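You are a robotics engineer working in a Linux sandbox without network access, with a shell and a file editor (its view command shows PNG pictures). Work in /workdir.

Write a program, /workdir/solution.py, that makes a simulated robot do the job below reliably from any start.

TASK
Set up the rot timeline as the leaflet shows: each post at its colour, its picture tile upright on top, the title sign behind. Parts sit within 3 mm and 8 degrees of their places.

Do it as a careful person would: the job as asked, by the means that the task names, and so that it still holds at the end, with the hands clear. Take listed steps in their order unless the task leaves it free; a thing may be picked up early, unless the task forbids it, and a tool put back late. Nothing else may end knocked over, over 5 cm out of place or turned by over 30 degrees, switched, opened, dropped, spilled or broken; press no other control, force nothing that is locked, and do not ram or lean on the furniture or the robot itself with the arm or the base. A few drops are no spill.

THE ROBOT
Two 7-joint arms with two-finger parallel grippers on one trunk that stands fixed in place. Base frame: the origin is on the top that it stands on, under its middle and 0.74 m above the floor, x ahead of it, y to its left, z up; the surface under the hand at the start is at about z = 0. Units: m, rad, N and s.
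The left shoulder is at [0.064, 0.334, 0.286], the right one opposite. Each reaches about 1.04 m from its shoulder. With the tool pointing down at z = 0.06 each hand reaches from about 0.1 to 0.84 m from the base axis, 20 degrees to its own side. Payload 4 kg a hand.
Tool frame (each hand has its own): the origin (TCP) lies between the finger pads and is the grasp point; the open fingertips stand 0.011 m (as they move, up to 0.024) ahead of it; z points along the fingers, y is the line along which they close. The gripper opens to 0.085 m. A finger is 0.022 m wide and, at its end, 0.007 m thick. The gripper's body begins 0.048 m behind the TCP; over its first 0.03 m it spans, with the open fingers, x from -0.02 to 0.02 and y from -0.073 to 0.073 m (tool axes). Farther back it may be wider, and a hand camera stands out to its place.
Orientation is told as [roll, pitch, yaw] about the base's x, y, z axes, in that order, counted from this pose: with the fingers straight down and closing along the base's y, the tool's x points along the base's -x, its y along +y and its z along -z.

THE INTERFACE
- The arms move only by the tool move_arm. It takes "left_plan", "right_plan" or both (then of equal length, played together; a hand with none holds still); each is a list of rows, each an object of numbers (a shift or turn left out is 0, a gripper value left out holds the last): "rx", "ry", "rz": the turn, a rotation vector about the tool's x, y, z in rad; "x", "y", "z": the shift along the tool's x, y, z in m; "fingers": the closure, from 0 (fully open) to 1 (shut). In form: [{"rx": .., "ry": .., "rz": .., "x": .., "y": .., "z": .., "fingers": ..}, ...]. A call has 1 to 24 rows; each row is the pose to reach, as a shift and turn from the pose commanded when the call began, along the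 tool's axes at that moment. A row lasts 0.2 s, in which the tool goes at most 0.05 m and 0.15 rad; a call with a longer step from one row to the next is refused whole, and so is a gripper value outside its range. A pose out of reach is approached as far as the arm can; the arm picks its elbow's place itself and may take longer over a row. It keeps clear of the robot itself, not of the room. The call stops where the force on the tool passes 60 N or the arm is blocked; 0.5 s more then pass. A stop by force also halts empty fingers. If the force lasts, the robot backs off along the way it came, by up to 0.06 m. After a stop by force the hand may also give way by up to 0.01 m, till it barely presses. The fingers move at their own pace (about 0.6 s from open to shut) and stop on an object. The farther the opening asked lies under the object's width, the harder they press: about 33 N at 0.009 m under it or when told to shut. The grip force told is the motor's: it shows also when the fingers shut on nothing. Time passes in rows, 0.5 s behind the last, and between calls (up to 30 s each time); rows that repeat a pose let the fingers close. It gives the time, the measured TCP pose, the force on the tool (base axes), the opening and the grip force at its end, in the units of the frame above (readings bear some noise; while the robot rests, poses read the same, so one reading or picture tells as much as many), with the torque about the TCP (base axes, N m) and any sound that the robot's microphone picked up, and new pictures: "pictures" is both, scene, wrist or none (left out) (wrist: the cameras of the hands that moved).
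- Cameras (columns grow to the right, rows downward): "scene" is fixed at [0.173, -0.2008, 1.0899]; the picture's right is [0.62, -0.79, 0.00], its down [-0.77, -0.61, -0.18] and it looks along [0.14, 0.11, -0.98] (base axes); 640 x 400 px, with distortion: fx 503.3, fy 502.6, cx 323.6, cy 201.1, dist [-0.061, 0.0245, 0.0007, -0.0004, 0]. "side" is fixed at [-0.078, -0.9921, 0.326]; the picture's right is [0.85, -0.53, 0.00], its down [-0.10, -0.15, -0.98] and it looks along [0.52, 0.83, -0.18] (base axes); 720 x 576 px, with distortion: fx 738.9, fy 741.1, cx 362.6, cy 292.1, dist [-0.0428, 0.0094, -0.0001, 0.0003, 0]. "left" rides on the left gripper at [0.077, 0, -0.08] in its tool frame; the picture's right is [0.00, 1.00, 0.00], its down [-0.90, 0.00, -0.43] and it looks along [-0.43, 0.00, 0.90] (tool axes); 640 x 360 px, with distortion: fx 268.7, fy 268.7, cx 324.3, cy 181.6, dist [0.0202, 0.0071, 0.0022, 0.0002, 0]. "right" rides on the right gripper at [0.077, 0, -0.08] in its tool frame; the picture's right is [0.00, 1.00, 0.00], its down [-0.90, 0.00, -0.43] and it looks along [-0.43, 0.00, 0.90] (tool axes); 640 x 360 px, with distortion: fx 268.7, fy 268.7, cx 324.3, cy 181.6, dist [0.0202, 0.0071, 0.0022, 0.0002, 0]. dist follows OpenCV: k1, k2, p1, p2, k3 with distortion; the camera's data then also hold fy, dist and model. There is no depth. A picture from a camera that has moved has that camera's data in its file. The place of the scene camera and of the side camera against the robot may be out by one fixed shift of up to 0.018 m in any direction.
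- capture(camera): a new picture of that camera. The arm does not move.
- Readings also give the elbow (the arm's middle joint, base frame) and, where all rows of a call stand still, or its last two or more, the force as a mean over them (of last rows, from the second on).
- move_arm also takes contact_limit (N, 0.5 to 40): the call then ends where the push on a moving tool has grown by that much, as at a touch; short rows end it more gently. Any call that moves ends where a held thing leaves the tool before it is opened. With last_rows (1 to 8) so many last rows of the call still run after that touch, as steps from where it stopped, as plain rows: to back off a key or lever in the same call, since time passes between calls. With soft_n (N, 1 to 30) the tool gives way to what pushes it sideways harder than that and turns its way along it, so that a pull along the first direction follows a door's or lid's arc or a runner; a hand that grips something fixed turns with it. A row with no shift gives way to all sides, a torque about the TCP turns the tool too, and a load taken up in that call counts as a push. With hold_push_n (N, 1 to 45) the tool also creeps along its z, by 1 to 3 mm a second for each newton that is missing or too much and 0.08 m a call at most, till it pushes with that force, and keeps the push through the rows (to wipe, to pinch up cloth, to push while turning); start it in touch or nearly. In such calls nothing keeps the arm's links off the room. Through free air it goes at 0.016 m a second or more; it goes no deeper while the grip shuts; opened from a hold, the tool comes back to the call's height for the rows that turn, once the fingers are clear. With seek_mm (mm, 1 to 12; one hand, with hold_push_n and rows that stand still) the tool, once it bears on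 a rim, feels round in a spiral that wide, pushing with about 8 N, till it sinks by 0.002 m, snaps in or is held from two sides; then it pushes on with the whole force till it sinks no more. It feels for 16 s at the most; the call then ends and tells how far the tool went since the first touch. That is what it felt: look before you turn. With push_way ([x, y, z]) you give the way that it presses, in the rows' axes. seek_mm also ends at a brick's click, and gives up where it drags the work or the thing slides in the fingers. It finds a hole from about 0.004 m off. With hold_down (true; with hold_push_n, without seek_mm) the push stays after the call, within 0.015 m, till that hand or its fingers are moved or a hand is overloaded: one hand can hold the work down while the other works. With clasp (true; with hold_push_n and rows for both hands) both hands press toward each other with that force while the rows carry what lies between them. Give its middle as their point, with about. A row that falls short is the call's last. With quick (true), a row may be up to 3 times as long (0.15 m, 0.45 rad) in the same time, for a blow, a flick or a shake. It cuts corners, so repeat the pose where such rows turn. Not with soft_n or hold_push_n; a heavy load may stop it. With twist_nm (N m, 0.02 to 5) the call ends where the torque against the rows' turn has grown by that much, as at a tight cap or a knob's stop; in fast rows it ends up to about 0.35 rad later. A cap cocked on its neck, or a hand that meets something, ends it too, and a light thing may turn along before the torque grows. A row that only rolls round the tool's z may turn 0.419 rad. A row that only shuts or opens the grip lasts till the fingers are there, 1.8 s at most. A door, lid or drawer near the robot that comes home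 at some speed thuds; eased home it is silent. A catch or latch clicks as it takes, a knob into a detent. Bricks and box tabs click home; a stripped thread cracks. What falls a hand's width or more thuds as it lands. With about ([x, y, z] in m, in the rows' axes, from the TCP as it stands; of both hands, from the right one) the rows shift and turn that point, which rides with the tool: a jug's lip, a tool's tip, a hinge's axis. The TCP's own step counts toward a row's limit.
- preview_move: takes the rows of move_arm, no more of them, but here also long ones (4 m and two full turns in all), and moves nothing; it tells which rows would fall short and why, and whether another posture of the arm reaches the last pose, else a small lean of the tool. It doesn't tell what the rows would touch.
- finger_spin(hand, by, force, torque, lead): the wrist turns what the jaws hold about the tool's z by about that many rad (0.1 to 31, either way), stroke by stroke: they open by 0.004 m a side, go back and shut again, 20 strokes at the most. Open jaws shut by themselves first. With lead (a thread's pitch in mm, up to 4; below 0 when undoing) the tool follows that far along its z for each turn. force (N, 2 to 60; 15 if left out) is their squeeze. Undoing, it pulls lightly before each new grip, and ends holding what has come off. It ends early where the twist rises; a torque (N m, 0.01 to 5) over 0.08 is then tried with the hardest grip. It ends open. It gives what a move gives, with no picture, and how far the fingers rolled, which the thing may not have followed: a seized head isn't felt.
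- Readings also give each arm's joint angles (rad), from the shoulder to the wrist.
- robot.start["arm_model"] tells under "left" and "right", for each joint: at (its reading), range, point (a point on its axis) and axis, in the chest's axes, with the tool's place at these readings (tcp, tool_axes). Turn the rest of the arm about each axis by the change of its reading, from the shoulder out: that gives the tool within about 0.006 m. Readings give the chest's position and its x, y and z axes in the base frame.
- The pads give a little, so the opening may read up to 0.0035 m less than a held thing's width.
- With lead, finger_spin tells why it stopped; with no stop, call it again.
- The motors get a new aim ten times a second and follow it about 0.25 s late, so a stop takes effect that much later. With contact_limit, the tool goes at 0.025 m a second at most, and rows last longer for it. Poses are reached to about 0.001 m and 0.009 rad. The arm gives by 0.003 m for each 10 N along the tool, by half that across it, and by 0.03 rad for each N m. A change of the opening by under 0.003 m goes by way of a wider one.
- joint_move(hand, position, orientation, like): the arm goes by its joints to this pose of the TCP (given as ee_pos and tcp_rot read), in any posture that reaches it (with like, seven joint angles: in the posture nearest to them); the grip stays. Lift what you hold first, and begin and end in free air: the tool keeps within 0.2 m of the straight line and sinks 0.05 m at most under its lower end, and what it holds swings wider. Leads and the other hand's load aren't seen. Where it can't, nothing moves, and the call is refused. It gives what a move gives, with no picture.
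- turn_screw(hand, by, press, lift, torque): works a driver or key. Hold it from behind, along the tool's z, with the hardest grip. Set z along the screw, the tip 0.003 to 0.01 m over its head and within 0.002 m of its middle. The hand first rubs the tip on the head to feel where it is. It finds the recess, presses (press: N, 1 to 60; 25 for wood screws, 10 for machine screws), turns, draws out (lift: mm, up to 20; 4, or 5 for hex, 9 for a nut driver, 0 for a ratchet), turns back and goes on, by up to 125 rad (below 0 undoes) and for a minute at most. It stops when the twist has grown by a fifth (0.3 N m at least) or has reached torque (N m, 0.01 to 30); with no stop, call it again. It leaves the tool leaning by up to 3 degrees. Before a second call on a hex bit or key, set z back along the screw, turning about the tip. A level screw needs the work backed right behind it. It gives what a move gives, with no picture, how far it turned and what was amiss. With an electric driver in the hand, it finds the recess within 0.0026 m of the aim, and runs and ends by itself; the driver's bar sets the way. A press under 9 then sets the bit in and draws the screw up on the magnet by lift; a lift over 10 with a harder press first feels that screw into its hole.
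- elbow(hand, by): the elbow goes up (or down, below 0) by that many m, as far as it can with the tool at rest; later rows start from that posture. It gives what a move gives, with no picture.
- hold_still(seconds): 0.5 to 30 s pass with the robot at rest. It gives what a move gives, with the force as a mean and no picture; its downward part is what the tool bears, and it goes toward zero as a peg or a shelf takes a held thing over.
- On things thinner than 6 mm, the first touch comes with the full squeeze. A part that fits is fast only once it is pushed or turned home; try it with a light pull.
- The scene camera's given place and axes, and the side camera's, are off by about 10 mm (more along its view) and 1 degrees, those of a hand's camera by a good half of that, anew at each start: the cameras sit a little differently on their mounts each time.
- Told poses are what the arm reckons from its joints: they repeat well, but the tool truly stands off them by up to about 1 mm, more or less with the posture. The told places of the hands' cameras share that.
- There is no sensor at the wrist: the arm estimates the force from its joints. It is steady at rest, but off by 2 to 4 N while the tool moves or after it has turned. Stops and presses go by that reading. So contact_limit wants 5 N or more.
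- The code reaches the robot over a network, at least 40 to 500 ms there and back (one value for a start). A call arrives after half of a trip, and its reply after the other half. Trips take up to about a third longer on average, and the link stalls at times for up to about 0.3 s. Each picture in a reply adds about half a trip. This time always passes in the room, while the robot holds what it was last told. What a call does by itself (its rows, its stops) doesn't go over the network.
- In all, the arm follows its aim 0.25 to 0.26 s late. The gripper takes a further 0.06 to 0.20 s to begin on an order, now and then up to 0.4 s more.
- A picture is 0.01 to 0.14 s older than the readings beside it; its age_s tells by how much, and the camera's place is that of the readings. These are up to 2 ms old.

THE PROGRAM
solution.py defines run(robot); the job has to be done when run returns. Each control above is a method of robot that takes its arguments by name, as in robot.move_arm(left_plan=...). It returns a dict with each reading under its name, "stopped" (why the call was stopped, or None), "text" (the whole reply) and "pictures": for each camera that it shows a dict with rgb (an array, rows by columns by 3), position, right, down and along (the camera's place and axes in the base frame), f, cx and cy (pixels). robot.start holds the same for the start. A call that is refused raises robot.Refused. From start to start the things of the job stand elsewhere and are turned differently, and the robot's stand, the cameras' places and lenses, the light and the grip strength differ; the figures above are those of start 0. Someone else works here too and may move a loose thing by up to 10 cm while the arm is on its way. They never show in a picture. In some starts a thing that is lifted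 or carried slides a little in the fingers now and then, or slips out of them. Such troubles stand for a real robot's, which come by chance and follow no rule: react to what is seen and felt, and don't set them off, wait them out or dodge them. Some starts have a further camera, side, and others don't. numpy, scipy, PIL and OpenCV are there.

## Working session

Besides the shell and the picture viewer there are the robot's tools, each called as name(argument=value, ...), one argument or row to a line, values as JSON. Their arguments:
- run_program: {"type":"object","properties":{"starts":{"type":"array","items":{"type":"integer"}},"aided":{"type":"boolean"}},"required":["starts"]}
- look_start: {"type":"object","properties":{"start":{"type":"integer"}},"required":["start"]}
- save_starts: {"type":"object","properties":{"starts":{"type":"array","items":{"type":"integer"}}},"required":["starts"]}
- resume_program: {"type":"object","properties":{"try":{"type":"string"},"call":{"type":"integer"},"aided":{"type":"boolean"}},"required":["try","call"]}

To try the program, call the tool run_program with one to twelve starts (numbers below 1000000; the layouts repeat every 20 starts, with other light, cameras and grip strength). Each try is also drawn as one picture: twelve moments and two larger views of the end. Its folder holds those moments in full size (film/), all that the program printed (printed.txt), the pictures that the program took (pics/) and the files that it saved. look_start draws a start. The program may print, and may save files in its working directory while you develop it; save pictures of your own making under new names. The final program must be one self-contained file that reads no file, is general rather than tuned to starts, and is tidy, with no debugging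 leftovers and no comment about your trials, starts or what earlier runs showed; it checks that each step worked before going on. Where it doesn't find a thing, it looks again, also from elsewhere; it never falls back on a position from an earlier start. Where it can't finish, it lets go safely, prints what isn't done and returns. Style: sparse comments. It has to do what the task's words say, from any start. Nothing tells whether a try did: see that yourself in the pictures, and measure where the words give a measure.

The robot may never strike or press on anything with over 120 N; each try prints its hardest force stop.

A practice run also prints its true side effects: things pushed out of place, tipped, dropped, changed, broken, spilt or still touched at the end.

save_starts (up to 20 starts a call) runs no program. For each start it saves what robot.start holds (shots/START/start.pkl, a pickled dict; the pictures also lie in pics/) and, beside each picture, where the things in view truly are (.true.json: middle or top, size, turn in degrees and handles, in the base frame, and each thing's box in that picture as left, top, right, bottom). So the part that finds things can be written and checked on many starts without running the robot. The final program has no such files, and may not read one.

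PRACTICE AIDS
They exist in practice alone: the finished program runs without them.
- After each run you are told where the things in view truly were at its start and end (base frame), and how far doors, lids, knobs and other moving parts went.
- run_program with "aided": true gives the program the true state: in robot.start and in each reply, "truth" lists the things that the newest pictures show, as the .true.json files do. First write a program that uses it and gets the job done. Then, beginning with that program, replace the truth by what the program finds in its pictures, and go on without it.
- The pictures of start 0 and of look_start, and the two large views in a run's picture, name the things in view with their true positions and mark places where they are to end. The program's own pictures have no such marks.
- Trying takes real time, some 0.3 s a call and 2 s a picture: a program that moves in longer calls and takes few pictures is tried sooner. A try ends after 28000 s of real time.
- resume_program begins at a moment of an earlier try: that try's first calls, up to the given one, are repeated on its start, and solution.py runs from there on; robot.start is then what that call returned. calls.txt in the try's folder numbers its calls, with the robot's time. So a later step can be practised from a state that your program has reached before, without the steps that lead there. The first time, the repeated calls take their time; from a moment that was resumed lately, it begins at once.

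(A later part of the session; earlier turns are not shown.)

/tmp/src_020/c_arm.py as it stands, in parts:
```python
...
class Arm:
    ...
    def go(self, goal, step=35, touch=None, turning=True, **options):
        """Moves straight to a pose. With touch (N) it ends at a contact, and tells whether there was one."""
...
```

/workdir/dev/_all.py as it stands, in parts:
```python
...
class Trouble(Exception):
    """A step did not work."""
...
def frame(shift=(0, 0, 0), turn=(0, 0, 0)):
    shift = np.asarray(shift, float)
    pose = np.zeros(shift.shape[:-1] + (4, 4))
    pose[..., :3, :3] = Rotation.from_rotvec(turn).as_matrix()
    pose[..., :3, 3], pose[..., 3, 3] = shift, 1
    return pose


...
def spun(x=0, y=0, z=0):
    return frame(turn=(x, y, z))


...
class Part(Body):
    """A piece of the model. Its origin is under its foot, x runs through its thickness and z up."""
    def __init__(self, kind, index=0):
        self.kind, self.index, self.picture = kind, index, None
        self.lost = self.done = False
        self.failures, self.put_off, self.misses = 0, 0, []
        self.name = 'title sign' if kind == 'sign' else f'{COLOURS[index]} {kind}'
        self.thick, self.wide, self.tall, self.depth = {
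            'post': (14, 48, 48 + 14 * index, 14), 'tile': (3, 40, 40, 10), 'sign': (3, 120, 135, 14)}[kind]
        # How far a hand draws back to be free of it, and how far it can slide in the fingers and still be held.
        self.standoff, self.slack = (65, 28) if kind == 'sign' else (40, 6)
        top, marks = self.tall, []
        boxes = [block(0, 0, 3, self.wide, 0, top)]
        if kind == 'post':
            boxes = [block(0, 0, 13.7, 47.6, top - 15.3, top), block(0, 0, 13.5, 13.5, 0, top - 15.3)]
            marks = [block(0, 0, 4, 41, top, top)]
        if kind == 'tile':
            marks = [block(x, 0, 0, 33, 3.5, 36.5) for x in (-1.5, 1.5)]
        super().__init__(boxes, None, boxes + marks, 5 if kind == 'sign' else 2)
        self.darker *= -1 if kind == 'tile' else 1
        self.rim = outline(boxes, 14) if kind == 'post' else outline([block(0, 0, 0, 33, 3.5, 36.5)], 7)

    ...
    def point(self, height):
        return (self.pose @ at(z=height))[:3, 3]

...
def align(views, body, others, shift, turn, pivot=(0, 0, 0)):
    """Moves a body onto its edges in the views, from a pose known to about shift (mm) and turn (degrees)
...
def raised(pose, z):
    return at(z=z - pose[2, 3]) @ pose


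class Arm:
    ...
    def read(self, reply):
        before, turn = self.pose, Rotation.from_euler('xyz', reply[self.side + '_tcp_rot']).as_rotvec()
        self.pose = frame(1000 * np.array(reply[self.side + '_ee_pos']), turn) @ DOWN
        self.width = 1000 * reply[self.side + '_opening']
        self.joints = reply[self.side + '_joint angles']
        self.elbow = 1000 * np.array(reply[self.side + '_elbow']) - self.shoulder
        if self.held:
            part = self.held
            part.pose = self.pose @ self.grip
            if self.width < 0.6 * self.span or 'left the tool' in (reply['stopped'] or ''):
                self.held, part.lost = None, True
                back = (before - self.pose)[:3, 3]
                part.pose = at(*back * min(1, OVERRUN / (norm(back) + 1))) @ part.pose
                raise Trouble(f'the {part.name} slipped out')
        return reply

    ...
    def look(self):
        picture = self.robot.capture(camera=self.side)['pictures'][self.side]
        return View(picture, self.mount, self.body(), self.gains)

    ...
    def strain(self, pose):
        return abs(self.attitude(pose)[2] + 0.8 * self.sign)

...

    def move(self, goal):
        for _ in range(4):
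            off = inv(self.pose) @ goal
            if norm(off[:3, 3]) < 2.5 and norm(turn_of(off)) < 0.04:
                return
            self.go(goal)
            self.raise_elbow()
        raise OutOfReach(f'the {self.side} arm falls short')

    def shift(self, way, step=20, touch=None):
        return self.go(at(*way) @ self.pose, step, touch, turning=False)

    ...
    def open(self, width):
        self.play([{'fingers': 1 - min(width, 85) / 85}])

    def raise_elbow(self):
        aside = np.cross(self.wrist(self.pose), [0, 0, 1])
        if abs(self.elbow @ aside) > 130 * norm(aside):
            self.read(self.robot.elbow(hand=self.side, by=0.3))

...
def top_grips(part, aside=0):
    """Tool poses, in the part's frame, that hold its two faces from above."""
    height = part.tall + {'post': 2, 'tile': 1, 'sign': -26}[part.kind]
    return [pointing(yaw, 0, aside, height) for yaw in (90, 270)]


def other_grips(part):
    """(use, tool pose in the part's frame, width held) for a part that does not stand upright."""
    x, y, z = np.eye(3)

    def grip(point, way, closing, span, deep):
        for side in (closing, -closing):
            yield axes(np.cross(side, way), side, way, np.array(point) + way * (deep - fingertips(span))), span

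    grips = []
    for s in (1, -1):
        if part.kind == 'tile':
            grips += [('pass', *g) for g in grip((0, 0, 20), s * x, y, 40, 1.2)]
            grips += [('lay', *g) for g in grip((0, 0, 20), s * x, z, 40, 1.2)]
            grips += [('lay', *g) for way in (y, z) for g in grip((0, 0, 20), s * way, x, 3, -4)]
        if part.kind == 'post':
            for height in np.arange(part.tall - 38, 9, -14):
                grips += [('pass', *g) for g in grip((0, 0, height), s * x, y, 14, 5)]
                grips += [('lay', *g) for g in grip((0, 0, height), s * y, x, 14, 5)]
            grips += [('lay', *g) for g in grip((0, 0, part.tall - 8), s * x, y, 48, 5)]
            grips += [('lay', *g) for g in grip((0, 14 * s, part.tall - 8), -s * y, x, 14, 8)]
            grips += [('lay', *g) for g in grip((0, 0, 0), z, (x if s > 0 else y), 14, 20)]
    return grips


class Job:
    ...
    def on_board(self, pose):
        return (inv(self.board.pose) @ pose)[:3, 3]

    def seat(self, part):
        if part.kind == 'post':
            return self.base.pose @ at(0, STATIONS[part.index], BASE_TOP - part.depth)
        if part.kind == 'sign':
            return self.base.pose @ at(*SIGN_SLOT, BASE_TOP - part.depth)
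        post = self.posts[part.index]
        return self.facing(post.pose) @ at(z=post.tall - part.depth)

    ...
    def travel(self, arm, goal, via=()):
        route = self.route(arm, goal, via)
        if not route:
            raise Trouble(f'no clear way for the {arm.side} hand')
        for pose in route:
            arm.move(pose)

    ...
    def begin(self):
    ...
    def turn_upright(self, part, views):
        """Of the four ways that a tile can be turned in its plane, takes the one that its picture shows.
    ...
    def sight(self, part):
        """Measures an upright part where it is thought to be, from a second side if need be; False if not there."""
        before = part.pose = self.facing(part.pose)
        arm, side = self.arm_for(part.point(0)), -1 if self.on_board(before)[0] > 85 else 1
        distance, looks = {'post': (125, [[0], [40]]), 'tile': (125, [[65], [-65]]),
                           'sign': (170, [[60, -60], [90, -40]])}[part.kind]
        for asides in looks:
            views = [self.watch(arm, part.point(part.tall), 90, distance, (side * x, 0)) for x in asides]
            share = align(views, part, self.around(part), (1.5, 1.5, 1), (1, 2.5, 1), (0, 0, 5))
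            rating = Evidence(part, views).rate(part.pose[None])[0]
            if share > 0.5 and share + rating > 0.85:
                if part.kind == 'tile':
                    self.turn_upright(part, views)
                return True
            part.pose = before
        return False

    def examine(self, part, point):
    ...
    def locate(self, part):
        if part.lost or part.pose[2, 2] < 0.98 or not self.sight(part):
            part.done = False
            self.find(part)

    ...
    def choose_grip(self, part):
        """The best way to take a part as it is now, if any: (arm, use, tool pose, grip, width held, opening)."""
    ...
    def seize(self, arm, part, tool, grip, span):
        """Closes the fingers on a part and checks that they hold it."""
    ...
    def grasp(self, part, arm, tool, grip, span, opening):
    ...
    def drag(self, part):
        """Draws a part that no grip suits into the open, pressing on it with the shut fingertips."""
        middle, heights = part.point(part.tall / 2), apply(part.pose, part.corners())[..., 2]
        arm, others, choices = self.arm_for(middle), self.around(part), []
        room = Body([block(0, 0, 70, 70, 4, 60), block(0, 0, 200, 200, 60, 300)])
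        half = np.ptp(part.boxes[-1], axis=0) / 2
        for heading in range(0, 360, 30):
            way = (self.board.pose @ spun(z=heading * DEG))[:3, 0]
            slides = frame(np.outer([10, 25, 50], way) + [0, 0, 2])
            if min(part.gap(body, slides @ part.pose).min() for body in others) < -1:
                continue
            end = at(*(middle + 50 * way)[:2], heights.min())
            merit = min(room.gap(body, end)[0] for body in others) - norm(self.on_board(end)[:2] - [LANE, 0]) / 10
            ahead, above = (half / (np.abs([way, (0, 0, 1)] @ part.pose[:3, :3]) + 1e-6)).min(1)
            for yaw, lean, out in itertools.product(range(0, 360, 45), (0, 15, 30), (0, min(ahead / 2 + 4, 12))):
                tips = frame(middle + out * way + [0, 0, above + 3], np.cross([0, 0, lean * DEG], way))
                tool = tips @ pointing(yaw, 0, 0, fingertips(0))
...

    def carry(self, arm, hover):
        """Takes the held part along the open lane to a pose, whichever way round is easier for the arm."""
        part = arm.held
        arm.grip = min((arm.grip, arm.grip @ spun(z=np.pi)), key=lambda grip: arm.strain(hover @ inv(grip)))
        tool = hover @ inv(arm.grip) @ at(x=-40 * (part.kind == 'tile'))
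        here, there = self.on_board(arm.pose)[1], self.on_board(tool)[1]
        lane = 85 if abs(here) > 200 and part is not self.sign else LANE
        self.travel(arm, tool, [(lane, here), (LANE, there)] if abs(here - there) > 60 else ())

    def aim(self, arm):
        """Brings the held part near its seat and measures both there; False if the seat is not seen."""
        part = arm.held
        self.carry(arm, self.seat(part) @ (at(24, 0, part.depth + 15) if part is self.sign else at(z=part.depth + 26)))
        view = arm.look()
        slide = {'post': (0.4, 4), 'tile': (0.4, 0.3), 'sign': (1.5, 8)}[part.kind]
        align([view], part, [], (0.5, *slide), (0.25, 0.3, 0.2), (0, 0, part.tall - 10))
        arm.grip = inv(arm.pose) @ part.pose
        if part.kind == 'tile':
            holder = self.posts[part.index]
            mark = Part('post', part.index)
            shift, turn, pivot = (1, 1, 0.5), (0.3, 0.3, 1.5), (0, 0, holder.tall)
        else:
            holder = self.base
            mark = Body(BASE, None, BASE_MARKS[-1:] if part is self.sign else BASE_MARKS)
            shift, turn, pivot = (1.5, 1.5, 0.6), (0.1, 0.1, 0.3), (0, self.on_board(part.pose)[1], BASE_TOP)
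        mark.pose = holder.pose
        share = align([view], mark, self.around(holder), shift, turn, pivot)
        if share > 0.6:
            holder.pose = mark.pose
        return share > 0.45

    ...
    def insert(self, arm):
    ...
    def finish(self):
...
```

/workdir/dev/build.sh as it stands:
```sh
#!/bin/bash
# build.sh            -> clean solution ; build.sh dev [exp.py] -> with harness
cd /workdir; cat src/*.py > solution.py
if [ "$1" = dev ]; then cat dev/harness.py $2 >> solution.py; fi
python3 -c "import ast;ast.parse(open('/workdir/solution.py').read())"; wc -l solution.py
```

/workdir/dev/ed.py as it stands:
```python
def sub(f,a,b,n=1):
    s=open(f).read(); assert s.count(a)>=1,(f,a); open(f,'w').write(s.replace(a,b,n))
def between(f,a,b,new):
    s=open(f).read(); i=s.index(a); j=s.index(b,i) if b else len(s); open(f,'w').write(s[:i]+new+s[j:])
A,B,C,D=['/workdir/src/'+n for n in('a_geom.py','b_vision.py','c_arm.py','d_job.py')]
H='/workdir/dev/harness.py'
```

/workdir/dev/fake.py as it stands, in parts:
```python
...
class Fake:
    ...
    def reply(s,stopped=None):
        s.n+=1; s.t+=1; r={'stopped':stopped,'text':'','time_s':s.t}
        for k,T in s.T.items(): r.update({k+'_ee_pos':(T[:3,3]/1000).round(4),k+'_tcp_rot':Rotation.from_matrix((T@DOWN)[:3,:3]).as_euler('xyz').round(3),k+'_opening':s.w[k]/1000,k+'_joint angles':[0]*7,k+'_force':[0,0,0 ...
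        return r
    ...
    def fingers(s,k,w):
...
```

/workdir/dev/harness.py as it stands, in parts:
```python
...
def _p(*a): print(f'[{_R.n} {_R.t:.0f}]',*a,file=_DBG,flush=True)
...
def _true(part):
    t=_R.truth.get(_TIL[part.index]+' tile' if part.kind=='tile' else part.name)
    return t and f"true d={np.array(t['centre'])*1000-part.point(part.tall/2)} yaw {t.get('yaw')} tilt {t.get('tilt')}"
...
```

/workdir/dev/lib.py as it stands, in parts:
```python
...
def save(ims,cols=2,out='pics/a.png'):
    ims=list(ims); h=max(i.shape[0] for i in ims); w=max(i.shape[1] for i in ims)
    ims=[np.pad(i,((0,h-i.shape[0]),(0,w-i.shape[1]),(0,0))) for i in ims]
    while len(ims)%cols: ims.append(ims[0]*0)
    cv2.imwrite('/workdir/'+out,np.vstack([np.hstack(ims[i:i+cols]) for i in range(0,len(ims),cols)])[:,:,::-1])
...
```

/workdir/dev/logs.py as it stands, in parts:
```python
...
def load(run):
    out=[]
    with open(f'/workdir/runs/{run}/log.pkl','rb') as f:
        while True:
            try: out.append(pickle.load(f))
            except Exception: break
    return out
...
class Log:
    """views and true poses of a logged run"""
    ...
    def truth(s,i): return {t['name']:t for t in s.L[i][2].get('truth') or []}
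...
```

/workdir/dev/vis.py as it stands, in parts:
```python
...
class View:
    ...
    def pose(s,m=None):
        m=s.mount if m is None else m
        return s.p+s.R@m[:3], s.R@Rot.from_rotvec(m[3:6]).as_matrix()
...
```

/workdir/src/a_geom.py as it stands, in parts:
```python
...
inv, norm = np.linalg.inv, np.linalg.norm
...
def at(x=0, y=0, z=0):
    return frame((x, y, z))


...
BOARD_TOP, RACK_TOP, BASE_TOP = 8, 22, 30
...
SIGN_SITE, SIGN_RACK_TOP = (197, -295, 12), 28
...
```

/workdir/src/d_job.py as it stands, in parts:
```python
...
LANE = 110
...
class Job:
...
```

```bash
cd /workdir/dev && python3 - <<'E'
from ed import *
# false "turned" alarm
sub(D,"""            if share > 0.5 and share + rating > 0.85:
                if part.kind == 'tile':
                    self.turn_upright(part, views)
                return True
            part.pose = before
""","""            if share > 0.5 and share + rating > 0.85:
                if part.kind == 'tile' and not part.done:
                    self.turn_upright(part, views)
                if part.pose[2, 2] > 0.9:
                    return True
            part.pose = before
""")
sub(D,"slides = frame(np.outer([10, 25, 50], way) + [0, 0, 2])","slides = frame(np.outer([4, 10, 25, 50], way) + [0, 0, 2])")
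# blocked arm
sub(C,"""        self.joints = reply[self.side + '_joint angles']
""","""        self.joints, self.force = reply[self.side + '_joint angles'], norm(reply[self.side + '_force'])
""")
sub(C,"""                return
            self.go(goal)
            self.raise_elbow()
""","""                return
            if attempt and self.force > 13:
                raise Trouble(f'the {self.side} hand has met something')
            self.go(goal)
            self.raise_elbow()
""")
sub(C,"""    def move(self, goal):
        for _ in range(4):""","""    def move(self, goal):
        for attempt in range(4):""")
# sign
sub(A,"""        # How far a hand draws back to be free of it, and how far it can slide in the fingers and still be held.
        self.standoff, self.slack = (65, 28) if kind == 'sign' else (40, 6)
""","""        # How far a hand draws back to be free of it, and the room left under it for sliding in the fingers.
        self.standoff, self.slack = (65, 2) if kind == 'sign' else (40, 6)
""")
between(D,"    def carry(self, arm, hover):","        if part.kind == 'tile':\n            holder","""    def carry(self, arm, hover):
        \"\"\"Takes the held part over the open board to a pose, whichever way round is easier for the arm.\"\"\"
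        part = arm.held
        arm.grip = min((arm.grip, arm.grip @ spun(z=np.pi)), key=lambda grip: arm.strain(hover @ inv(grip)))
        tool = hover @ inv(arm.grip) @ at(x=-40 * (part.kind == 'tile'))
        here, there = self.on_board(arm.pose)[1], self.on_board(tool)[1]
        via = [(SIGN_SITE[0], -130)] if part is self.sign else [(85 if abs(here) > 200 else LANE, here), (LANE, there)]
        self.travel(arm, tool, via if abs(here - there) > 60 else ())

    def regrip(self, arm):
        \"\"\"Stands the sign on the board beside its slot and takes it anew, however far it has slid down.\"\"\"
        place = raised(self.seat(self.sign) @ at(45), BOARD_TOP)
        grip = min(top_grips(self.sign), key=lambda grip: arm.strain(place @ grip))
        self.carry(arm, at(z=30) @ place)
        arm.shift((0, 0, -34), 1.5, touch=5)
        arm.open(arm.span + 3.2)
        arm.go(place @ grip, 3, touch=10)
        self.seize(arm, self.sign, place @ grip, inv(grip), arm.span)

    def aim(self, arm):
        \"\"\"Brings the held part near its seat and measures both there; False if the seat is not seen.\"\"\"
        part = arm.held
        if part is self.sign:
            self.regrip(arm)
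        self.carry(arm, self.seat(part) @ (at(24, 0, part.depth + 9) if part is self.sign else at(z=part.depth + 26)))
        view = arm.look()
        slide = {'post': (0.4, 4), 'tile': (0.4, 0.3), 'sign': (1.5, 8)}[part.kind]
        align([view], part, [], (0.5, *slide), (0.25, 0.3, 0.2), (0, 0, part.tall - 10))
        arm.grip = inv(arm.pose) @ part.pose
""")
E
cat > exp_side.py <<'E'
def experiment(robot):
    job=Job(robot); job.begin(); s=job.sign
    job.locate(s)
    arm,use,*how=job.choose_grip(s); job.grasp(s,arm,*how); arm.shift((0,0,20),8)
    job.regrip(arm)
    for aside in (0,-12,-22,-32,6,15,24,33,42,51,60):
        # take it off its middle on purpose
        place=raised(job.seat(s)@at(45),BOARD_TOP); grip=min(top_grips(s),key=lambda g:arm.strain(place@g))@at(x=aside)
        job.carry(arm,at(z=10)@place); arm.shift((0,0,-14),1.5,touch=5); arm.open(6.2); arm.go(place@grip,3,touch=10); job.seize(arm,s,place@grip,inv(grip),3)
        job.travel(arm,job.seat(s)@at(24,0,23)@inv(arm.grip)@at(x=-aside)); arm.look(); _p('SIDE',aside,_true(s),arm.pose[:3,0])
    job.insert(arm) if 0 else None
    job.regrip(arm); job.insert(arm); job.locate(s); job.finish()
E
cd .. && dev/build.sh dev dev/exp_side.py
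```

```text
1446 solution.py
```

run_program(
  starts=[202,11,4],
  aided=true,
)

```text
start 202: the program ran to its end; ended at 150 s after 94 calls; force stops 0; side effects: timeline sign is still touched; picture: runs/023_start202/film.png
truly, at the start (base frame, m): green post middle [0.335, 0.385, 0.035], turned -90.0 degrees; apple core tile middle [0.415, -0.205, 0.034], turned -90.0 degrees; yellow post middle [0.335, 0.325, 0.042], turned -90.0 degrees; carton tile middle [0.335, -0.145, 0.034], turned -90.0 degrees; orange post middle [0.335, 0.445, 0.049], turned -90.0 degrees; shirt tile middle [0.415, -0.265, 0.034], turned -90.0 degrees; red post middle [0.415, 0.325, 0.056], turned -90.0 degrees; tin can tile middle [0.335, -0.205, 0.034], turned -90.0 degrees; purple post middle [0.415, 0.445, 0.063], turned -90.0 degrees; bottle tile middle [0.415, -0.145, 0.034], turned -90.0 degrees; blue post middle [0.415, 0.385, 0.07], turned -90.0 degrees; cracked cup tile middle [0.335, -0.265, 0.034], turned -90.0 degrees; title sign middle [0.487, -0.205, 0.08], turned -90.0 degrees; timeline leaflet middle [0.625, 0.09, 0.133], turned -90.0 degrees; timeline board middle [0.36, 0.09, 0.014], turned -90.0 degrees; timeline base middle [0.29, 0.09, 0.019], turned -90.0 degrees
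truly, at the end (base frame, m): green post middle [0.335, 0.385, 0.035], turned -90.0 degrees; apple core tile middle [0.415, -0.205, 0.034], turned -90.0 degrees; yellow post middle [0.335, 0.325, 0.042], turned -90.0 degrees; carton tile middle [0.335, -0.145, 0.034], turned -90.0 degrees; orange post middle [0.335, 0.445, 0.049], turned -90.0 degrees; shirt tile middle [0.415, -0.265, 0.034], turned -90.0 degrees; red post middle [0.415, 0.325, 0.056], turned -90.0 degrees; tin can tile middle [0.335, -0.205, 0.034], turned -90.0 degrees; purple post middle [0.415, 0.445, 0.063], turned -90.0 degrees; bottle tile middle [0.415, -0.145, 0.034], turned -90.0 degrees; blue post middle [0.415, 0.385, 0.07], turned -90.0 degrees; cracked cup tile middle [0.335, -0.265, 0.034], turned -90.0 degrees; title sign middle [0.369, 0.198, 0.075], turned -90.0 degrees; timeline board middle [0.36, 0.09, 0.014], turned -90.0 degrees; timeline base middle [0.29, 0.09, 0.019], turned -90.0 degrees; orange t-shirt middle [0.304, 0.657, 0.03], its own corners (two of the hem, then the upper outer ends) [[0.336, 0.668, 0.009], [0.31, 0.675, 0.001], [0.245, 0.743, 0.001], [0.331, 0.557, 0.002]], the middle of its top edge [0.26, 0.64, 0.002], 22% lying open
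grip,3,touch=10); job.seize(arm,s,place@grip,inv(grip),3)
    ~~~~~~~~~^^^^^^^^^^^^^^^^^^^^
  File "solution.py", line 1173, in carry
    self.travel(arm, tool, via if abs(here - there) > 60 else ())
    ~~~~~~~~~~~^^^^^^^^^^^^^^^^^^^^^^^^^^^^^^^^^^^^^^^^^^^^^^^^^^
  File "solution.py", line 795, in travel
    arm.move(pose)
    ~~~~~~~~^^^^^^
  File "solution.py", line 624, in move
    raise Trouble(f'the {self.side} hand has met something')
<run_path>.Trouble: the right hand has met something

cpu 6 calls 94 time 150.3

start 11: the program ran to its end; ended at 305 s after 193 calls; force stops 0; side effects: none; picture: runs/023_start11/film.png
truly, at the start (base frame, m): green post middle [0.285, 0.185, 0.035], turned -90.0 degrees; apple core tile middle [0.365, -0.405, 0.034], turned -90.0 degrees; yellow post middle [0.285, 0.125, 0.042], turned -90.0 degrees; carton tile middle [0.285, -0.345, 0.034], turned -90.0 degrees; orange post middle [0.285, 0.245, 0.049], turned -90.0 degrees; shirt tile middle [0.365, -0.465, 0.034], turned -90.0 degrees; red post middle [0.365, 0.125, 0.056], turned -90.0 degrees; tin can tile middle [0.285, -0.405, 0.034], turned -90.0 degrees; purple post middle [0.365, 0.245, 0.063], turned -90.0 degrees; bottle tile middle [0.365, -0.345, 0.034], turned -90.0 degrees; blue post middle [0.365, 0.185, 0.07], turned -90.0 degrees; cracked cup tile middle [0.285, -0.465, 0.034], turned -90.0 degrees; title sign middle [0.437, -0.405, 0.08], turned -90.0 degrees; timeline leaflet middle [0.575, -0.1, 0.133], turned -89.0 degrees; red napkin middle [0.284, -0.65, 0.012], its own corners [[0.315, -0.677, 0.001], [0.271, -0.724, 0.021], [0.232, -0.686, 0.012], [0.359, -0.57, 0.001]], 33% lying open; timeline board middle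 [0.31, -0.11, 0.014], turned -90.0 degrees
truly, at the end (base frame, m): green post middle [0.285, 0.185, 0.035], turned -90.0 degrees; apple core tile middle [0.365, -0.405, 0.034], turned -90.0 degrees; yellow post middle [0.285, 0.125, 0.042], turned -90.0 degrees; carton tile middle [0.285, -0.345, 0.034], turned -90.0 degrees; orange post middle [0.285, 0.245, 0.049], turned -90.0 degrees; shirt tile middle [0.365, -0.465, 0.034], turned -90.0 degrees; red post middle [0.365, 0.125, 0.056], turned -90.0 degrees; tin can tile middle [0.285, -0.405, 0.034], turned -90.0 degrees; purple post middle [0.365, 0.245, 0.063], turned -90.0 degrees; bottle tile middle [0.365, -0.345, 0.034], turned -90.0 degrees; blue post middle [0.365, 0.185, 0.07], turned -90.0 degrees; cracked cup tile middle [0.285, -0.465, 0.034], turned -90.0 degrees; title sign middle [0.271, -0.005, 0.084], turned -90.0 degrees; orange t-shirt middle [0.254, 0.457, 0.03], its own corners (two of the hem, then the upper outer ends) [[0.286, 0.468, 0.009], [0.26, 0.475, 0.001], [0.196, 0.543, 0.001], [0.281, 0.357, 0.002]], the middle of its top edge [0.21, 0.44, 0.002], 22% lying open; red napkin middle [0.284, -0.65, 0.012], its own corners [[0.315, -0.677, 0.001], [0.271, -0.724, 0.021], [0.232, -0.686, 0.012], [0.359, -0.57, 0.001]], 33% lying open
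cpu 8 calls 193 time 304.9

start 4: the program ran to its end; ended at 300 s after 193 calls; force stops 0; side effects: none; picture: runs/023_start4/film.png
truly, at the start (base frame, m): green post middle [0.335, 0.285, 0.035], turned -90.0 degrees; apple core tile middle [0.415, -0.305, 0.034], turned -90.0 degrees; yellow post middle [0.335, 0.225, 0.042], turned -90.0 degrees; carton tile middle [0.335, -0.245, 0.034], turned -90.0 degrees; orange post middle [0.335, 0.345, 0.049], turned -90.0 degrees; shirt tile middle [0.415, -0.365, 0.034], turned -90.0 degrees; red post middle [0.415, 0.225, 0.056], turned -90.0 degrees; tin can tile middle [0.335, -0.305, 0.034], turned -90.0 degrees; purple post middle [0.415, 0.345, 0.063], turned -90.0 degrees; bottle tile middle [0.415, -0.245, 0.034], turned -90.0 degrees; blue post middle [0.415, 0.285, 0.07], turned -90.0 degrees; cracked cup tile middle [0.335, -0.365, 0.034], turned -90.0 degrees; title sign middle [0.487, -0.305, 0.08], turned -90.0 degrees; timeline board middle [0.36, -0.01, 0.014], turned -90.0 degrees; timeline leaflet middle [0.629, -0.051, 0.133], turned -90.0 degrees; timeline base middle [0.29, -0.01, 0.019], turned -90.0 degrees
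truly, at the end (base frame, m): green post middle [0.335, 0.285, 0.035], turned -90.0 degrees; apple core tile middle [0.415, -0.305, 0.034], turned -90.0 degrees; yellow post middle [0.335, 0.225, 0.042], turned -90.0 degrees; carton tile middle [0.335, -0.245, 0.034], turned -90.0 degrees; orange post middle [0.335, 0.345, 0.049], turned -90.0 degrees; shirt tile middle [0.415, -0.365, 0.034], turned -90.0 degrees; red post middle [0.415, 0.225, 0.056], turned -90.0 degrees; tin can tile middle [0.335, -0.305, 0.034], turned -90.0 degrees; purple post middle [0.415, 0.345, 0.063], turned -90.0 degrees; bottle tile middle [0.415, -0.245, 0.034], turned -90.0 degrees; blue post middle [0.415, 0.285, 0.07], turned -90.0 degrees; cracked cup tile middle [0.335, -0.365, 0.034], turned -90.0 degrees; title sign middle [0.323, 0.096, 0.084], turned -90.0 degrees; orange t-shirt middle [0.304, 0.557, 0.03], its own corners (two of the hem, then the upper outer ends) [[0.336, 0.568, 0.009], [0.31, 0.575, 0.001], [0.246, 0.643, 0.001], [0.331, 0.457, 0.002]], the middle of its top edge [0.26, 0.54, 0.002], 22% lying open; red napkin middle [0.334, -0.55, 0.012], its own corners [[0.365, -0.577, 0.001], [0.321, -0.624, 0.021], [0.282, -0.586, 0.012], [0.409, -0.47, 0.001]], 33% lying open
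cpu 8 calls 193 time 299.6
```

```bash
cd /workdir && awk -F'[][ ]' '$2>=48' runs/023_start202/debug.txt | cut -c1-200; cd dev && python3 - <<'E'
from logs import *
L=load('023_start202')
for i in range(52,len(L)):
    n,kw,r=L[i]
    print(i,n,{k[:5]:(len(v) if isinstance(v,list) else v) for k,v in kw.items()},np.array(r.get('right_ee_pos',[0]))*1000,r.get('right_force'),r.get('right_opening'),(r.get('stopped') or '')[:20])
E
```

```text
[48 83]       go r [ 290.2 -569.6  237. ] err [ 0.9  0.1 -0.3] [ 0. -2. -0.]  q [-0.4  0.1  0.4  2.  -0.1  1.1  2.5] w 18.0
[49 87]       go r [ 427.1 -244.8  237. ] err [-0.1 -1.3  0.5] [-2.  4. -5.]  q [ 0.2  0.2 -0.   1.8  0.   1.1  1.3] w 18.0
[51 89]       go r [ 547.1 -244.9  237.5] err [-0.2  0.6  0.8] [ 2. -5. -3.]  q [ 0.2  0.5  0.   1.4 -0.   1.2  1.4] w 18.0
[52 89]    align title sign q 0.90 [-0.27 -0.41  0.6 ] [-0.27  0.08  0.03] true d=[ 0.09  0.35 -0.1 ] yaw -90.0 tilt 0
[52 89]    rate [0.44]
[52 89] sight -> True
[52 89] grip right place [ 486.96 -205.15  121.6 ] [-0. -0. -1.] (3, 19)
[53 91]       open r 19 -> 18.9
[54 93]       go r [ 487.1 -204.8  238.1] err [ 0.6 -1.3 -0.5] [-0. -3.  1.]  q [0.3 0.4 0.  1.6 0.  1.2 1.3] w 18.9
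[55 94]       go r [ 487.1 -204.8  186.6] err [-0.8 -0.2 -0.1] [3. 6. 1.]  q [ 0.3  0.4 -0.   1.7  0.   1.   1.3] w 18.9
[56 98]       go r [ 487.  -205.1  124.6] err [-0.2  0.   0.2] [-0. -3.  1.]  q [ 0.3  0.5  0.   1.8 -0.   0.8  1.3] w 18.9
[57 99]       go r [ 487.  -205.2  121.6] err [ 0.6  0.4 -0.3] [-0. -3.  1.]  q [ 0.3  0.5  0.   1.8 -0.   0.8  1.3] w 18.9
[58 100]       open r 0 -> 2.8
[59 102]       go r [ 487.6 -204.9  141.4] err [-0.2  0.   0.1] [-7.  2. -0.]  q [ 0.3  0.5  0.   1.8 -0.   0.9  1.3] w 2.8
[60 103]       go r [ 487.4 -204.9  147.5] err [-0.1  0.  -0.2] [ 0. -2.  0.]  q [ 0.3  0.5  0.   1.7 -0.   0.9  1.3] w 2.8
[61 104]       go r [487.5 -40.9 147.5] err [0.2 0.3 0.2] [ 0. -4. -3.]  q [ 0.6  0.6 -0.   1.5  0.   1.   1. ] w 2.8
[62 106]       go r [368.6 194.5 147.5] err [-1.2 -0.3  0.7] [-1. -4.  5.]  q [ 1.   0.8 -0.   1.1  0.   1.2  0.5] w 2.8
[63 112]       go r [367.4 194.2 114.2] err [ 0.2 -0.2  3.3] [-0.  2.  0.] touch q [ 1.   0.9 -0.   1.1  0.   1.1  0.5] w 2.8
[64 114]       open r 6.2 -> 5.9
[65 115]       go r [368.6 194.2 117. ] err [-0.   0.2  0.5] [-0. -2. -3.]  q [ 1.   0.9 -0.   1.1  0.   1.1  0.5] w 5.9
[66 116]       open r 0 -> 2.8
[67 117]       go r [368.6 194.4 127.2] err [-0.1 -0.6 -0.3] [ 2. -0. -0.]  q [ 1.   0.9 -0.   1.1  0.   1.2  0.5] w 2.8
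[68 119]       go r [368.5 193.8 112.9] err [0.3 0.5 4. ] [-2.  0.  0.] touch q [ 1.   0.9 -0.   1.1  0.   1.1  0.5] w 2.8
[69 120]       open r 6.2 -> 5.9
[70 121]       go r [368.6 194.2 117. ] err [ 0.2 -0.  -0.1] [-0. -2. -3.]  q [ 1.   0.9 -0.   1.1  0.   1.1  0.5] w 5.9
[71 122]       open r 0 -> 2.8
[72 123]       go r [368.8 194.2 147.8] err [-0.3 -0.5  0.1] [-0. -0.  0.]  q [ 1.   0.8 -0.   1.1  0.   1.2  0.5] w 2.8
[73 125]       go r [347.6 194.2 147.8] err [-1.2  0.8  0.3] [-0. -2. -3.]  q [ 1.1  0.8 -0.   1.1  0.   1.2  0.5] w 2.8
[74 125] SIDE 0 true d=[-0.48 -0.02  0.2 ] yaw -90.0 tilt 0 [ 0.  1. -0.]
[75 127]       go r [368.6 194.2 148.1] err [ 0.4 -0.   0.1] [3. 1. 6.]  q [ 1.   0.8 -0.   1.1  0.   1.2  0.5] w 2.8
[76 128]       go r [368.6 194.2 126.8] err [0.7 0.4 0.7] [-4.  5. -5.]  q [ 1.   0.9 -0.   1.1  0.   1.2  0.5] w 2.8
[77 131]       go r [369.3 194.6 113.5] err [0.2 0.1 3.8] [-0.  0.  1.] touch q [ 1.   0.9 -0.   1.1  0.   1.2  0.5] w 2.8
[78 132]       open r 6.2 -> 6.5
[79 134]       go r [368.6 182.2 117. ] err [-0.5 -0.4 -0.6] [-2.  5. -3.]  q [ 1.   0.8 -0.   1.2  0.   1.1  0.5] w 6.5
[80 135]       open r 0 -> 2.8
[81 136]       go r [368.  181.9 147.7] err [ 0.3 -0.2 -0.6] [0. 0. 0.]  q [ 1.   0.8 -0.   1.1  0.   1.2  0.5] w 2.8
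[82 137]       go r [347.6 193.9 147.7] err [0.7 0.4 0.4] [-4. -5. -8.]  q [ 1.1  0.8 -0.   1.1  0.   1.2  0.5] w 2.8
[83 137] SIDE -12 true d=[-0.61  0.55  1.15] yaw -90.0 tilt 0 [ 0.01  1.   -0.  ]
[84 138]       go r [368.6 181.9 148.1] err [-0.5 -0.1  0.1] [1. 3. 2.]  q [ 1.   0.8 -0.   1.1  0.   1.2  0.5] w 2.8
[85 139]       go r [368.6 181.9 126.7] err [ 0.3 -0.1  0.2] [1. 3. 2.]  q [ 1.   0.8 -0.   1.2  0.   1.1  0.5] w 2.8
[86 142]       go r [368.9 181.8 112.9] err [-0.7  0.3  3.2] [ 0. -0. -0.] touch q [ 1.   0.8 -0.   1.2  0.   1.1  0.5] w 2.8
[87 143]       open r 6.2 -> 6.5
[88 145]       go r [368.6 172.2 117. ] err [ 0.2 -0.1 -0.2] [ 2. -4.  2.]  q [ 1.   0.8 -0.   1.2  0.   1.1  0.5] w 6.5
[89 146]       open r 0 -> 2.8
[90 147]       go r [368.7 172.3 147.8] err [ 0.2 -0.3 -0.3] [-0. -0.  0.]  q [ 1.   0.8 -0.   1.2  0.   1.2  0.5] w 2.8
[91 148]       go r [347.6 194.3 147.8] err [0.7 0.4 0.4] [-2. -4. -5.]  q [ 1.1  0.8 -0.   1.1  0.   1.2  0.5] w 2.8
[92 148] SIDE -22 true d=[ -0.58   3.46 -30.86] yaw -90.0 tilt 0 [ 0.01  1.   -0.  ]
[93 150]       go r [368.6 172.3 148.2] err [-1.   0.3 -0.1] [ 1.  5. -4.]  q [ 1.   0.8 -0.   1.2  0.   1.2  0.5] w 2.8
[94 150]       go r [368.6 172.3 126.8] err [ 2.2  0.8 20.5] [ 2. -2.  0.]  q [ 1.   0.8 -0.   1.2  0.   1.2  0.5] w 3.1
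[94 150] TROUBLE the right hand has met something
52 capture {'camer': 'right'} [0] None None 
53 move_arm {'right': 1} [ 547.4 -243.5  238.1] [1.5, -0.3, -0.6] 0.0189 
54 move_arm {'right': 3} [ 487.7 -206.1  237.6] [1.4, 1.0, -0.9] 0.0189 
55 move_arm {'right': 2} [ 486.3 -205.   186.5] [1.3, 0.5, 0.1] 0.0189 
56 move_arm {'right': 16, 'conta': 10} [ 486.8 -205.1  124.8] [0.5, 0.1, 1.2] 0.0189 
57 move_arm {'right': 2, 'conta': 10} [ 487.6 -204.8  121.3] [0.2, -0.2, -0.4] 0.0189 
58 move_arm {'right': 1} [ 487.6 -204.9  121.4] [-0.3, -0.3, -0.2] 0.0028 
59 move_arm {'right': 3} [ 487.4 -204.9  141.5] [-0.9, 0.1, -2.4] 0.0028 
60 move_arm {'right': 1} [ 487.3 -204.9  147.3] [-0.2, -0.1, -2.7] 0.0028 
61 move_arm {'right': 5} [487.7 -40.6 147.7] [-1.5, -0.5, -2.8] 0.0028 
62 move_arm {'right': 8} [367.4 194.2 148.2] [-0.6, -1.5, -1.6] 0.0028 
63 move_arm {'right': 23, 'conta': 5} [367.6 194.  117.5] [-0.5, 1.5, 0.7] 0.0028 stopped in row 23 (r
64 move_arm {'right': 1} [367.5 193.9 117.3] [-0.5, 1.3, -0.8] 0.0059 
65 move_arm {'right': 1, 'conta': 10} [368.6 194.4 117.5] [-0.3, -0.5, -0.4] 0.0059 
66 move_arm {'right': 1} [368.6 194.4 117.2] [-0.3, -0.8, -0.3] 0.0028 
67 move_arm {'right': 1} [368.5 193.8 126.9] [0.9, -0.6, -2.0] 0.0028 
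68 move_arm {'right': 10, 'conta': 5} [368.8 194.3 116.9] [0.1, 0.1, 2.7] 0.0028 stopped in row 9 (ri
69 move_arm {'right': 1} [368.8 194.2 116.8] [0.0, 0.1, 2.4] 0.0059 
70 move_arm {'right': 1, 'conta': 10} [368.8 194.2 116.9] [0.1, -0.2, 0.0] 0.0059 
71 move_arm {'right': 1} [368.8 194.2 116.8] [-0.1, -0.1, 0.0] 0.0028 
72 move_arm {'right': 1} [368.5 193.7 147.9] [0.7, 0.0, -1.9] 0.0028 
73 move_arm {'right': 1} [346.4 195.  148.1] [0.8, 0.2, -1.7] 0.0028 
74 capture {'camer': 'right'} [0] None None 
75 move_arm {'right': 1} [369.  194.2 148.2] [-1.6, 0.6, -1.6] 0.0028 
76 move_arm {'right': 1} [369.3 194.6 127.5] [-0.6, -0.3, -0.9] 0.0028 
77 move_arm {'right': 10, 'conta': 5} [369.5 194.7 117.3] [-0.6, 0.0, 1.8] 0.0028 stopped in row 10 (r
78 move_arm {'right': 1} [369.3 194.6 117.2] [0.0, 0.2, 0.0] 0.0065 
79 move_arm {'right': 5, 'conta': 10} [368.1 181.8 116.4] [1.0, 1.0, 0.2] 0.0065 
80 move_arm {'right': 1} [368.  181.9 116.7] [0.8, 0.3, 0.3] 0.0028 
81 move_arm {'right': 1} [368.3 181.7 147.1] [1.1, 0.5, -0.4] 0.0028 
82 move_arm {'right': 1} [348.3 194.3 148.1] [0.6, 0.9, 0.8] 0.0028 
83 capture {'camer': 'right'} [0] None None 
84 move_arm {'right': 1} [368.1 181.8 148.2] [-1.1, 0.5, 0.2] 0.0028 
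85 move_arm {'right': 1} [368.9 181.8 126.9] [0.2, 0.1, 0.6] 0.0028 
86 move_arm {'right': 10, 'conta': 5} [368.2 182.1 116.1] [0.6, 0.7, 1.4] 0.0028 stopped in row 10 (r
87 move_arm {'right': 1} [368.2 182.  116. ] [0.6, 0.8, 1.2] 0.0065 
88 move_arm {'right': 4, 'conta': 10} [368.8 172.1 116.8] [-0.1, 1.1, -0.6] 0.0065 
89 move_arm {'right': 1} [368.7 172.3 116.8] [-0.1, 0.8, -0.5] 0.0028 
90 move_arm {'right': 1} [368.9 172.  147.5] [-0.5, -0.5, -1.9] 0.0028 
91 move_arm {'right': 1} [348.3 194.7 148.2] [-0.3, -1.5, -2.4] 0.0028 
92 capture {'camer': 'right'} [0] None None 
93 move_arm {'right': 1} [367.6 172.6 148.1] [-0.4, 0.0, -2.3] 0.0028 
94 move_arm {'right': 1} [370.8 173.1 147.3] [-4.0, -7.6, 28.7] 0.0031 
```

```bash
cd /workdir/dev && cat > t20.py <<'E'
from logs import *
def cases(runs):
    for run in runs:
        G=Log(run)
        for m in re.finditer(r'\[(\d+) \d+\] SIDE (\S+) true d=\[(.*?)\]',G.txt):
            i=int(m[1]); v=G.view(i); c=np.array(G.truth(i)['title sign']['centre'])*1000
            yield run,i,int(m[2]),v,c,G
if __name__=='__main__':
    ims=[]
    for run,i,aside,v,c,G in cases(['023_start11','023_start4','023_start202']):
        s=Part('sign'); tool=v.hand.pose
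        grip=inv(min(top_grips(s),key=lambda g:-(tool@inv(g))[0,0]))
        out=[]
        for a in range(-24,65,8):
            s.pose=tool@at(x=-a)@grip
            q=align([v],s,[],(0.5,3,1),(0.25,0.3,0.2),(0,0,125))
            out.append((q,s.point(67.5)-c))
        k=np.argmax([o[0] for o in out])
        print(run,aside,' '.join(f'{q:.2f}' + ('*' if norm(d)<2.5 else ' ') for q,d in out),out[k][1])
        if run=='023_start4': ims.append(np.clip(v.image[:,244:404],0,255).astype(np.uint8))
    save([cv2.resize(i,None,fx=1.5,fy=1.5) for i in ims],6)
E
python3 t20.py
```

```text
023_start11 0 0.52  0.32  0.89* 0.89* 0.90* 0.89* 0.35  0.39  0.31  0.27  0.60  0.60  [-0.7   0.27 -0.35]
023_start11 -12 0.60  0.83* 0.85* 0.84* 0.55  0.56  0.41  0.44  0.42  0.51  0.44  0.50  [-0.31 -0.07  0.55]
023_start11 -22 0.74  0.81* 0.46  0.43  0.39  0.34  0.42  0.39  0.39  0.42  0.53  0.51  [-0.97 -0.82 -0.08]
023_start11 -32 0.70  0.57  0.47  0.43  0.42  0.43  0.40  0.42  0.40  0.33  0.48  0.45  [-0.34 -6.92 -0.12]
023_start11 6 0.46  0.29  0.22  0.90* 0.90* 0.91* 0.32  0.36  0.37  0.36  0.35  0.32  [-1.14 -0.01 -0.97]
023_start11 15 0.48  0.34  0.33  0.73* 0.81* 0.82* 0.83* 0.43  0.34  0.29  0.40  0.37  [-0.27 -0.41  0.06]
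023_start11 24 0.48  0.26  0.26  0.38  0.44  0.83* 0.83* 0.85* 0.62  0.35  0.40  0.37  [-0.23 -0.81 -1.67]
023_start11 33 0.51  0.32  0.41  0.38  0.39  0.86* 0.94* 0.94* 0.93* 0.70  0.41  0.30  [-0.61  0.68  1.31]
023_start11 42 0.49  0.39  0.38  0.40  0.40  0.48  0.37  1.00* 1.00* 1.00* 0.77  0.61  [ 0.01 -0.53  0.85]
023_start11 51 0.42  0.30  0.26  0.25  0.27  0.38  0.35  0.45  1.00* 1.00* 1.00* 0.68  [-0.21 -0.46 -0.05]
023_start11 60 0.36  0.21  0.19  0.24  0.28  0.31  0.29  0.30  0.32  1.00* 1.00* 1.00* [-0.38 -0.12  0.66]
023_start4 0 0.70  0.60  0.50  0.87* 0.87* 0.38  0.54  0.36  0.51  0.51  0.32  0.27  [ 0.91 -0.19 -0.83]
023_start4 -12 0.61  0.78  0.78  0.56  0.48  0.42  0.37  0.36  0.40  0.36  0.33  0.37  [ 0.31  0.21 -3.82]
023_start4 -22 0.84* 0.63  0.57  0.53  0.51  0.41  0.38  0.44  0.33  0.31  0.13  0.20  [ 0.47  1.84 -0.36]
023_start4 -32 1.00  0.72  0.58  0.58  0.51  0.46  0.49  0.45  0.40  0.48  0.42  0.29  [ 0.27 -8.11  1.47]
023_start4 6 0.73  0.54  0.46  0.87* 0.87* 0.89* 0.36  0.39  0.29  0.28  0.18  0.64  [ 0.49 -0.13 -0.48]
023_start4 15 0.51  0.45  0.36  0.34  0.86* 0.86* 0.88* 0.57  0.35  0.43  0.35  0.36  [-0.22  0.1   0.15]
023_start4 24 0.57  0.59  0.33  0.25  0.82* 0.82* 0.83* 0.83* 0.80  0.35  0.53  0.34  [ 0.29 -0.73  0.43]
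023_start4 33 0.51  0.57  0.30  0.32  0.39  0.49  0.88* 0.88* 0.88* 0.52  0.35  0.37  [ 0.12 -0.51  0.96]
023_start4 42 0.49  0.48  0.29  0.40  0.32  0.40  0.35  0.89* 0.93* 0.93* 0.64  0.71  [ 0.41 -0.15  0.76]
023_start4 51 0.30  0.48  0.32  0.27  0.27  0.38  0.37  0.46  0.41  0.94* 0.94* 0.68  [ 0.55 -0.61 -0.95]
023_start4 60 0.30  0.45  0.22  0.26  0.29  0.43  0.26  0.27  0.39  0.48  0.94* 0.94* [ 0.36 -0.58  0.19]
023_start202 0 0.56  0.63  0.76* 0.76* 0.78* 0.40  0.57  0.35  0.32  0.23  0.31  0.49  [ 1.21 -0.5  -0.94]
023_start202 -12 0.75  0.75  0.55  0.55  0.49  0.42  0.49  0.42  0.30  0.34  0.42  0.85  [  0.48 -77.78  -1.31]
023_start202 -22 0.80  0.70  0.54  0.52  0.45  0.59  0.60  0.36  0.40  0.20  0.32  0.33  [ 0.19  1.62 30.85]
```

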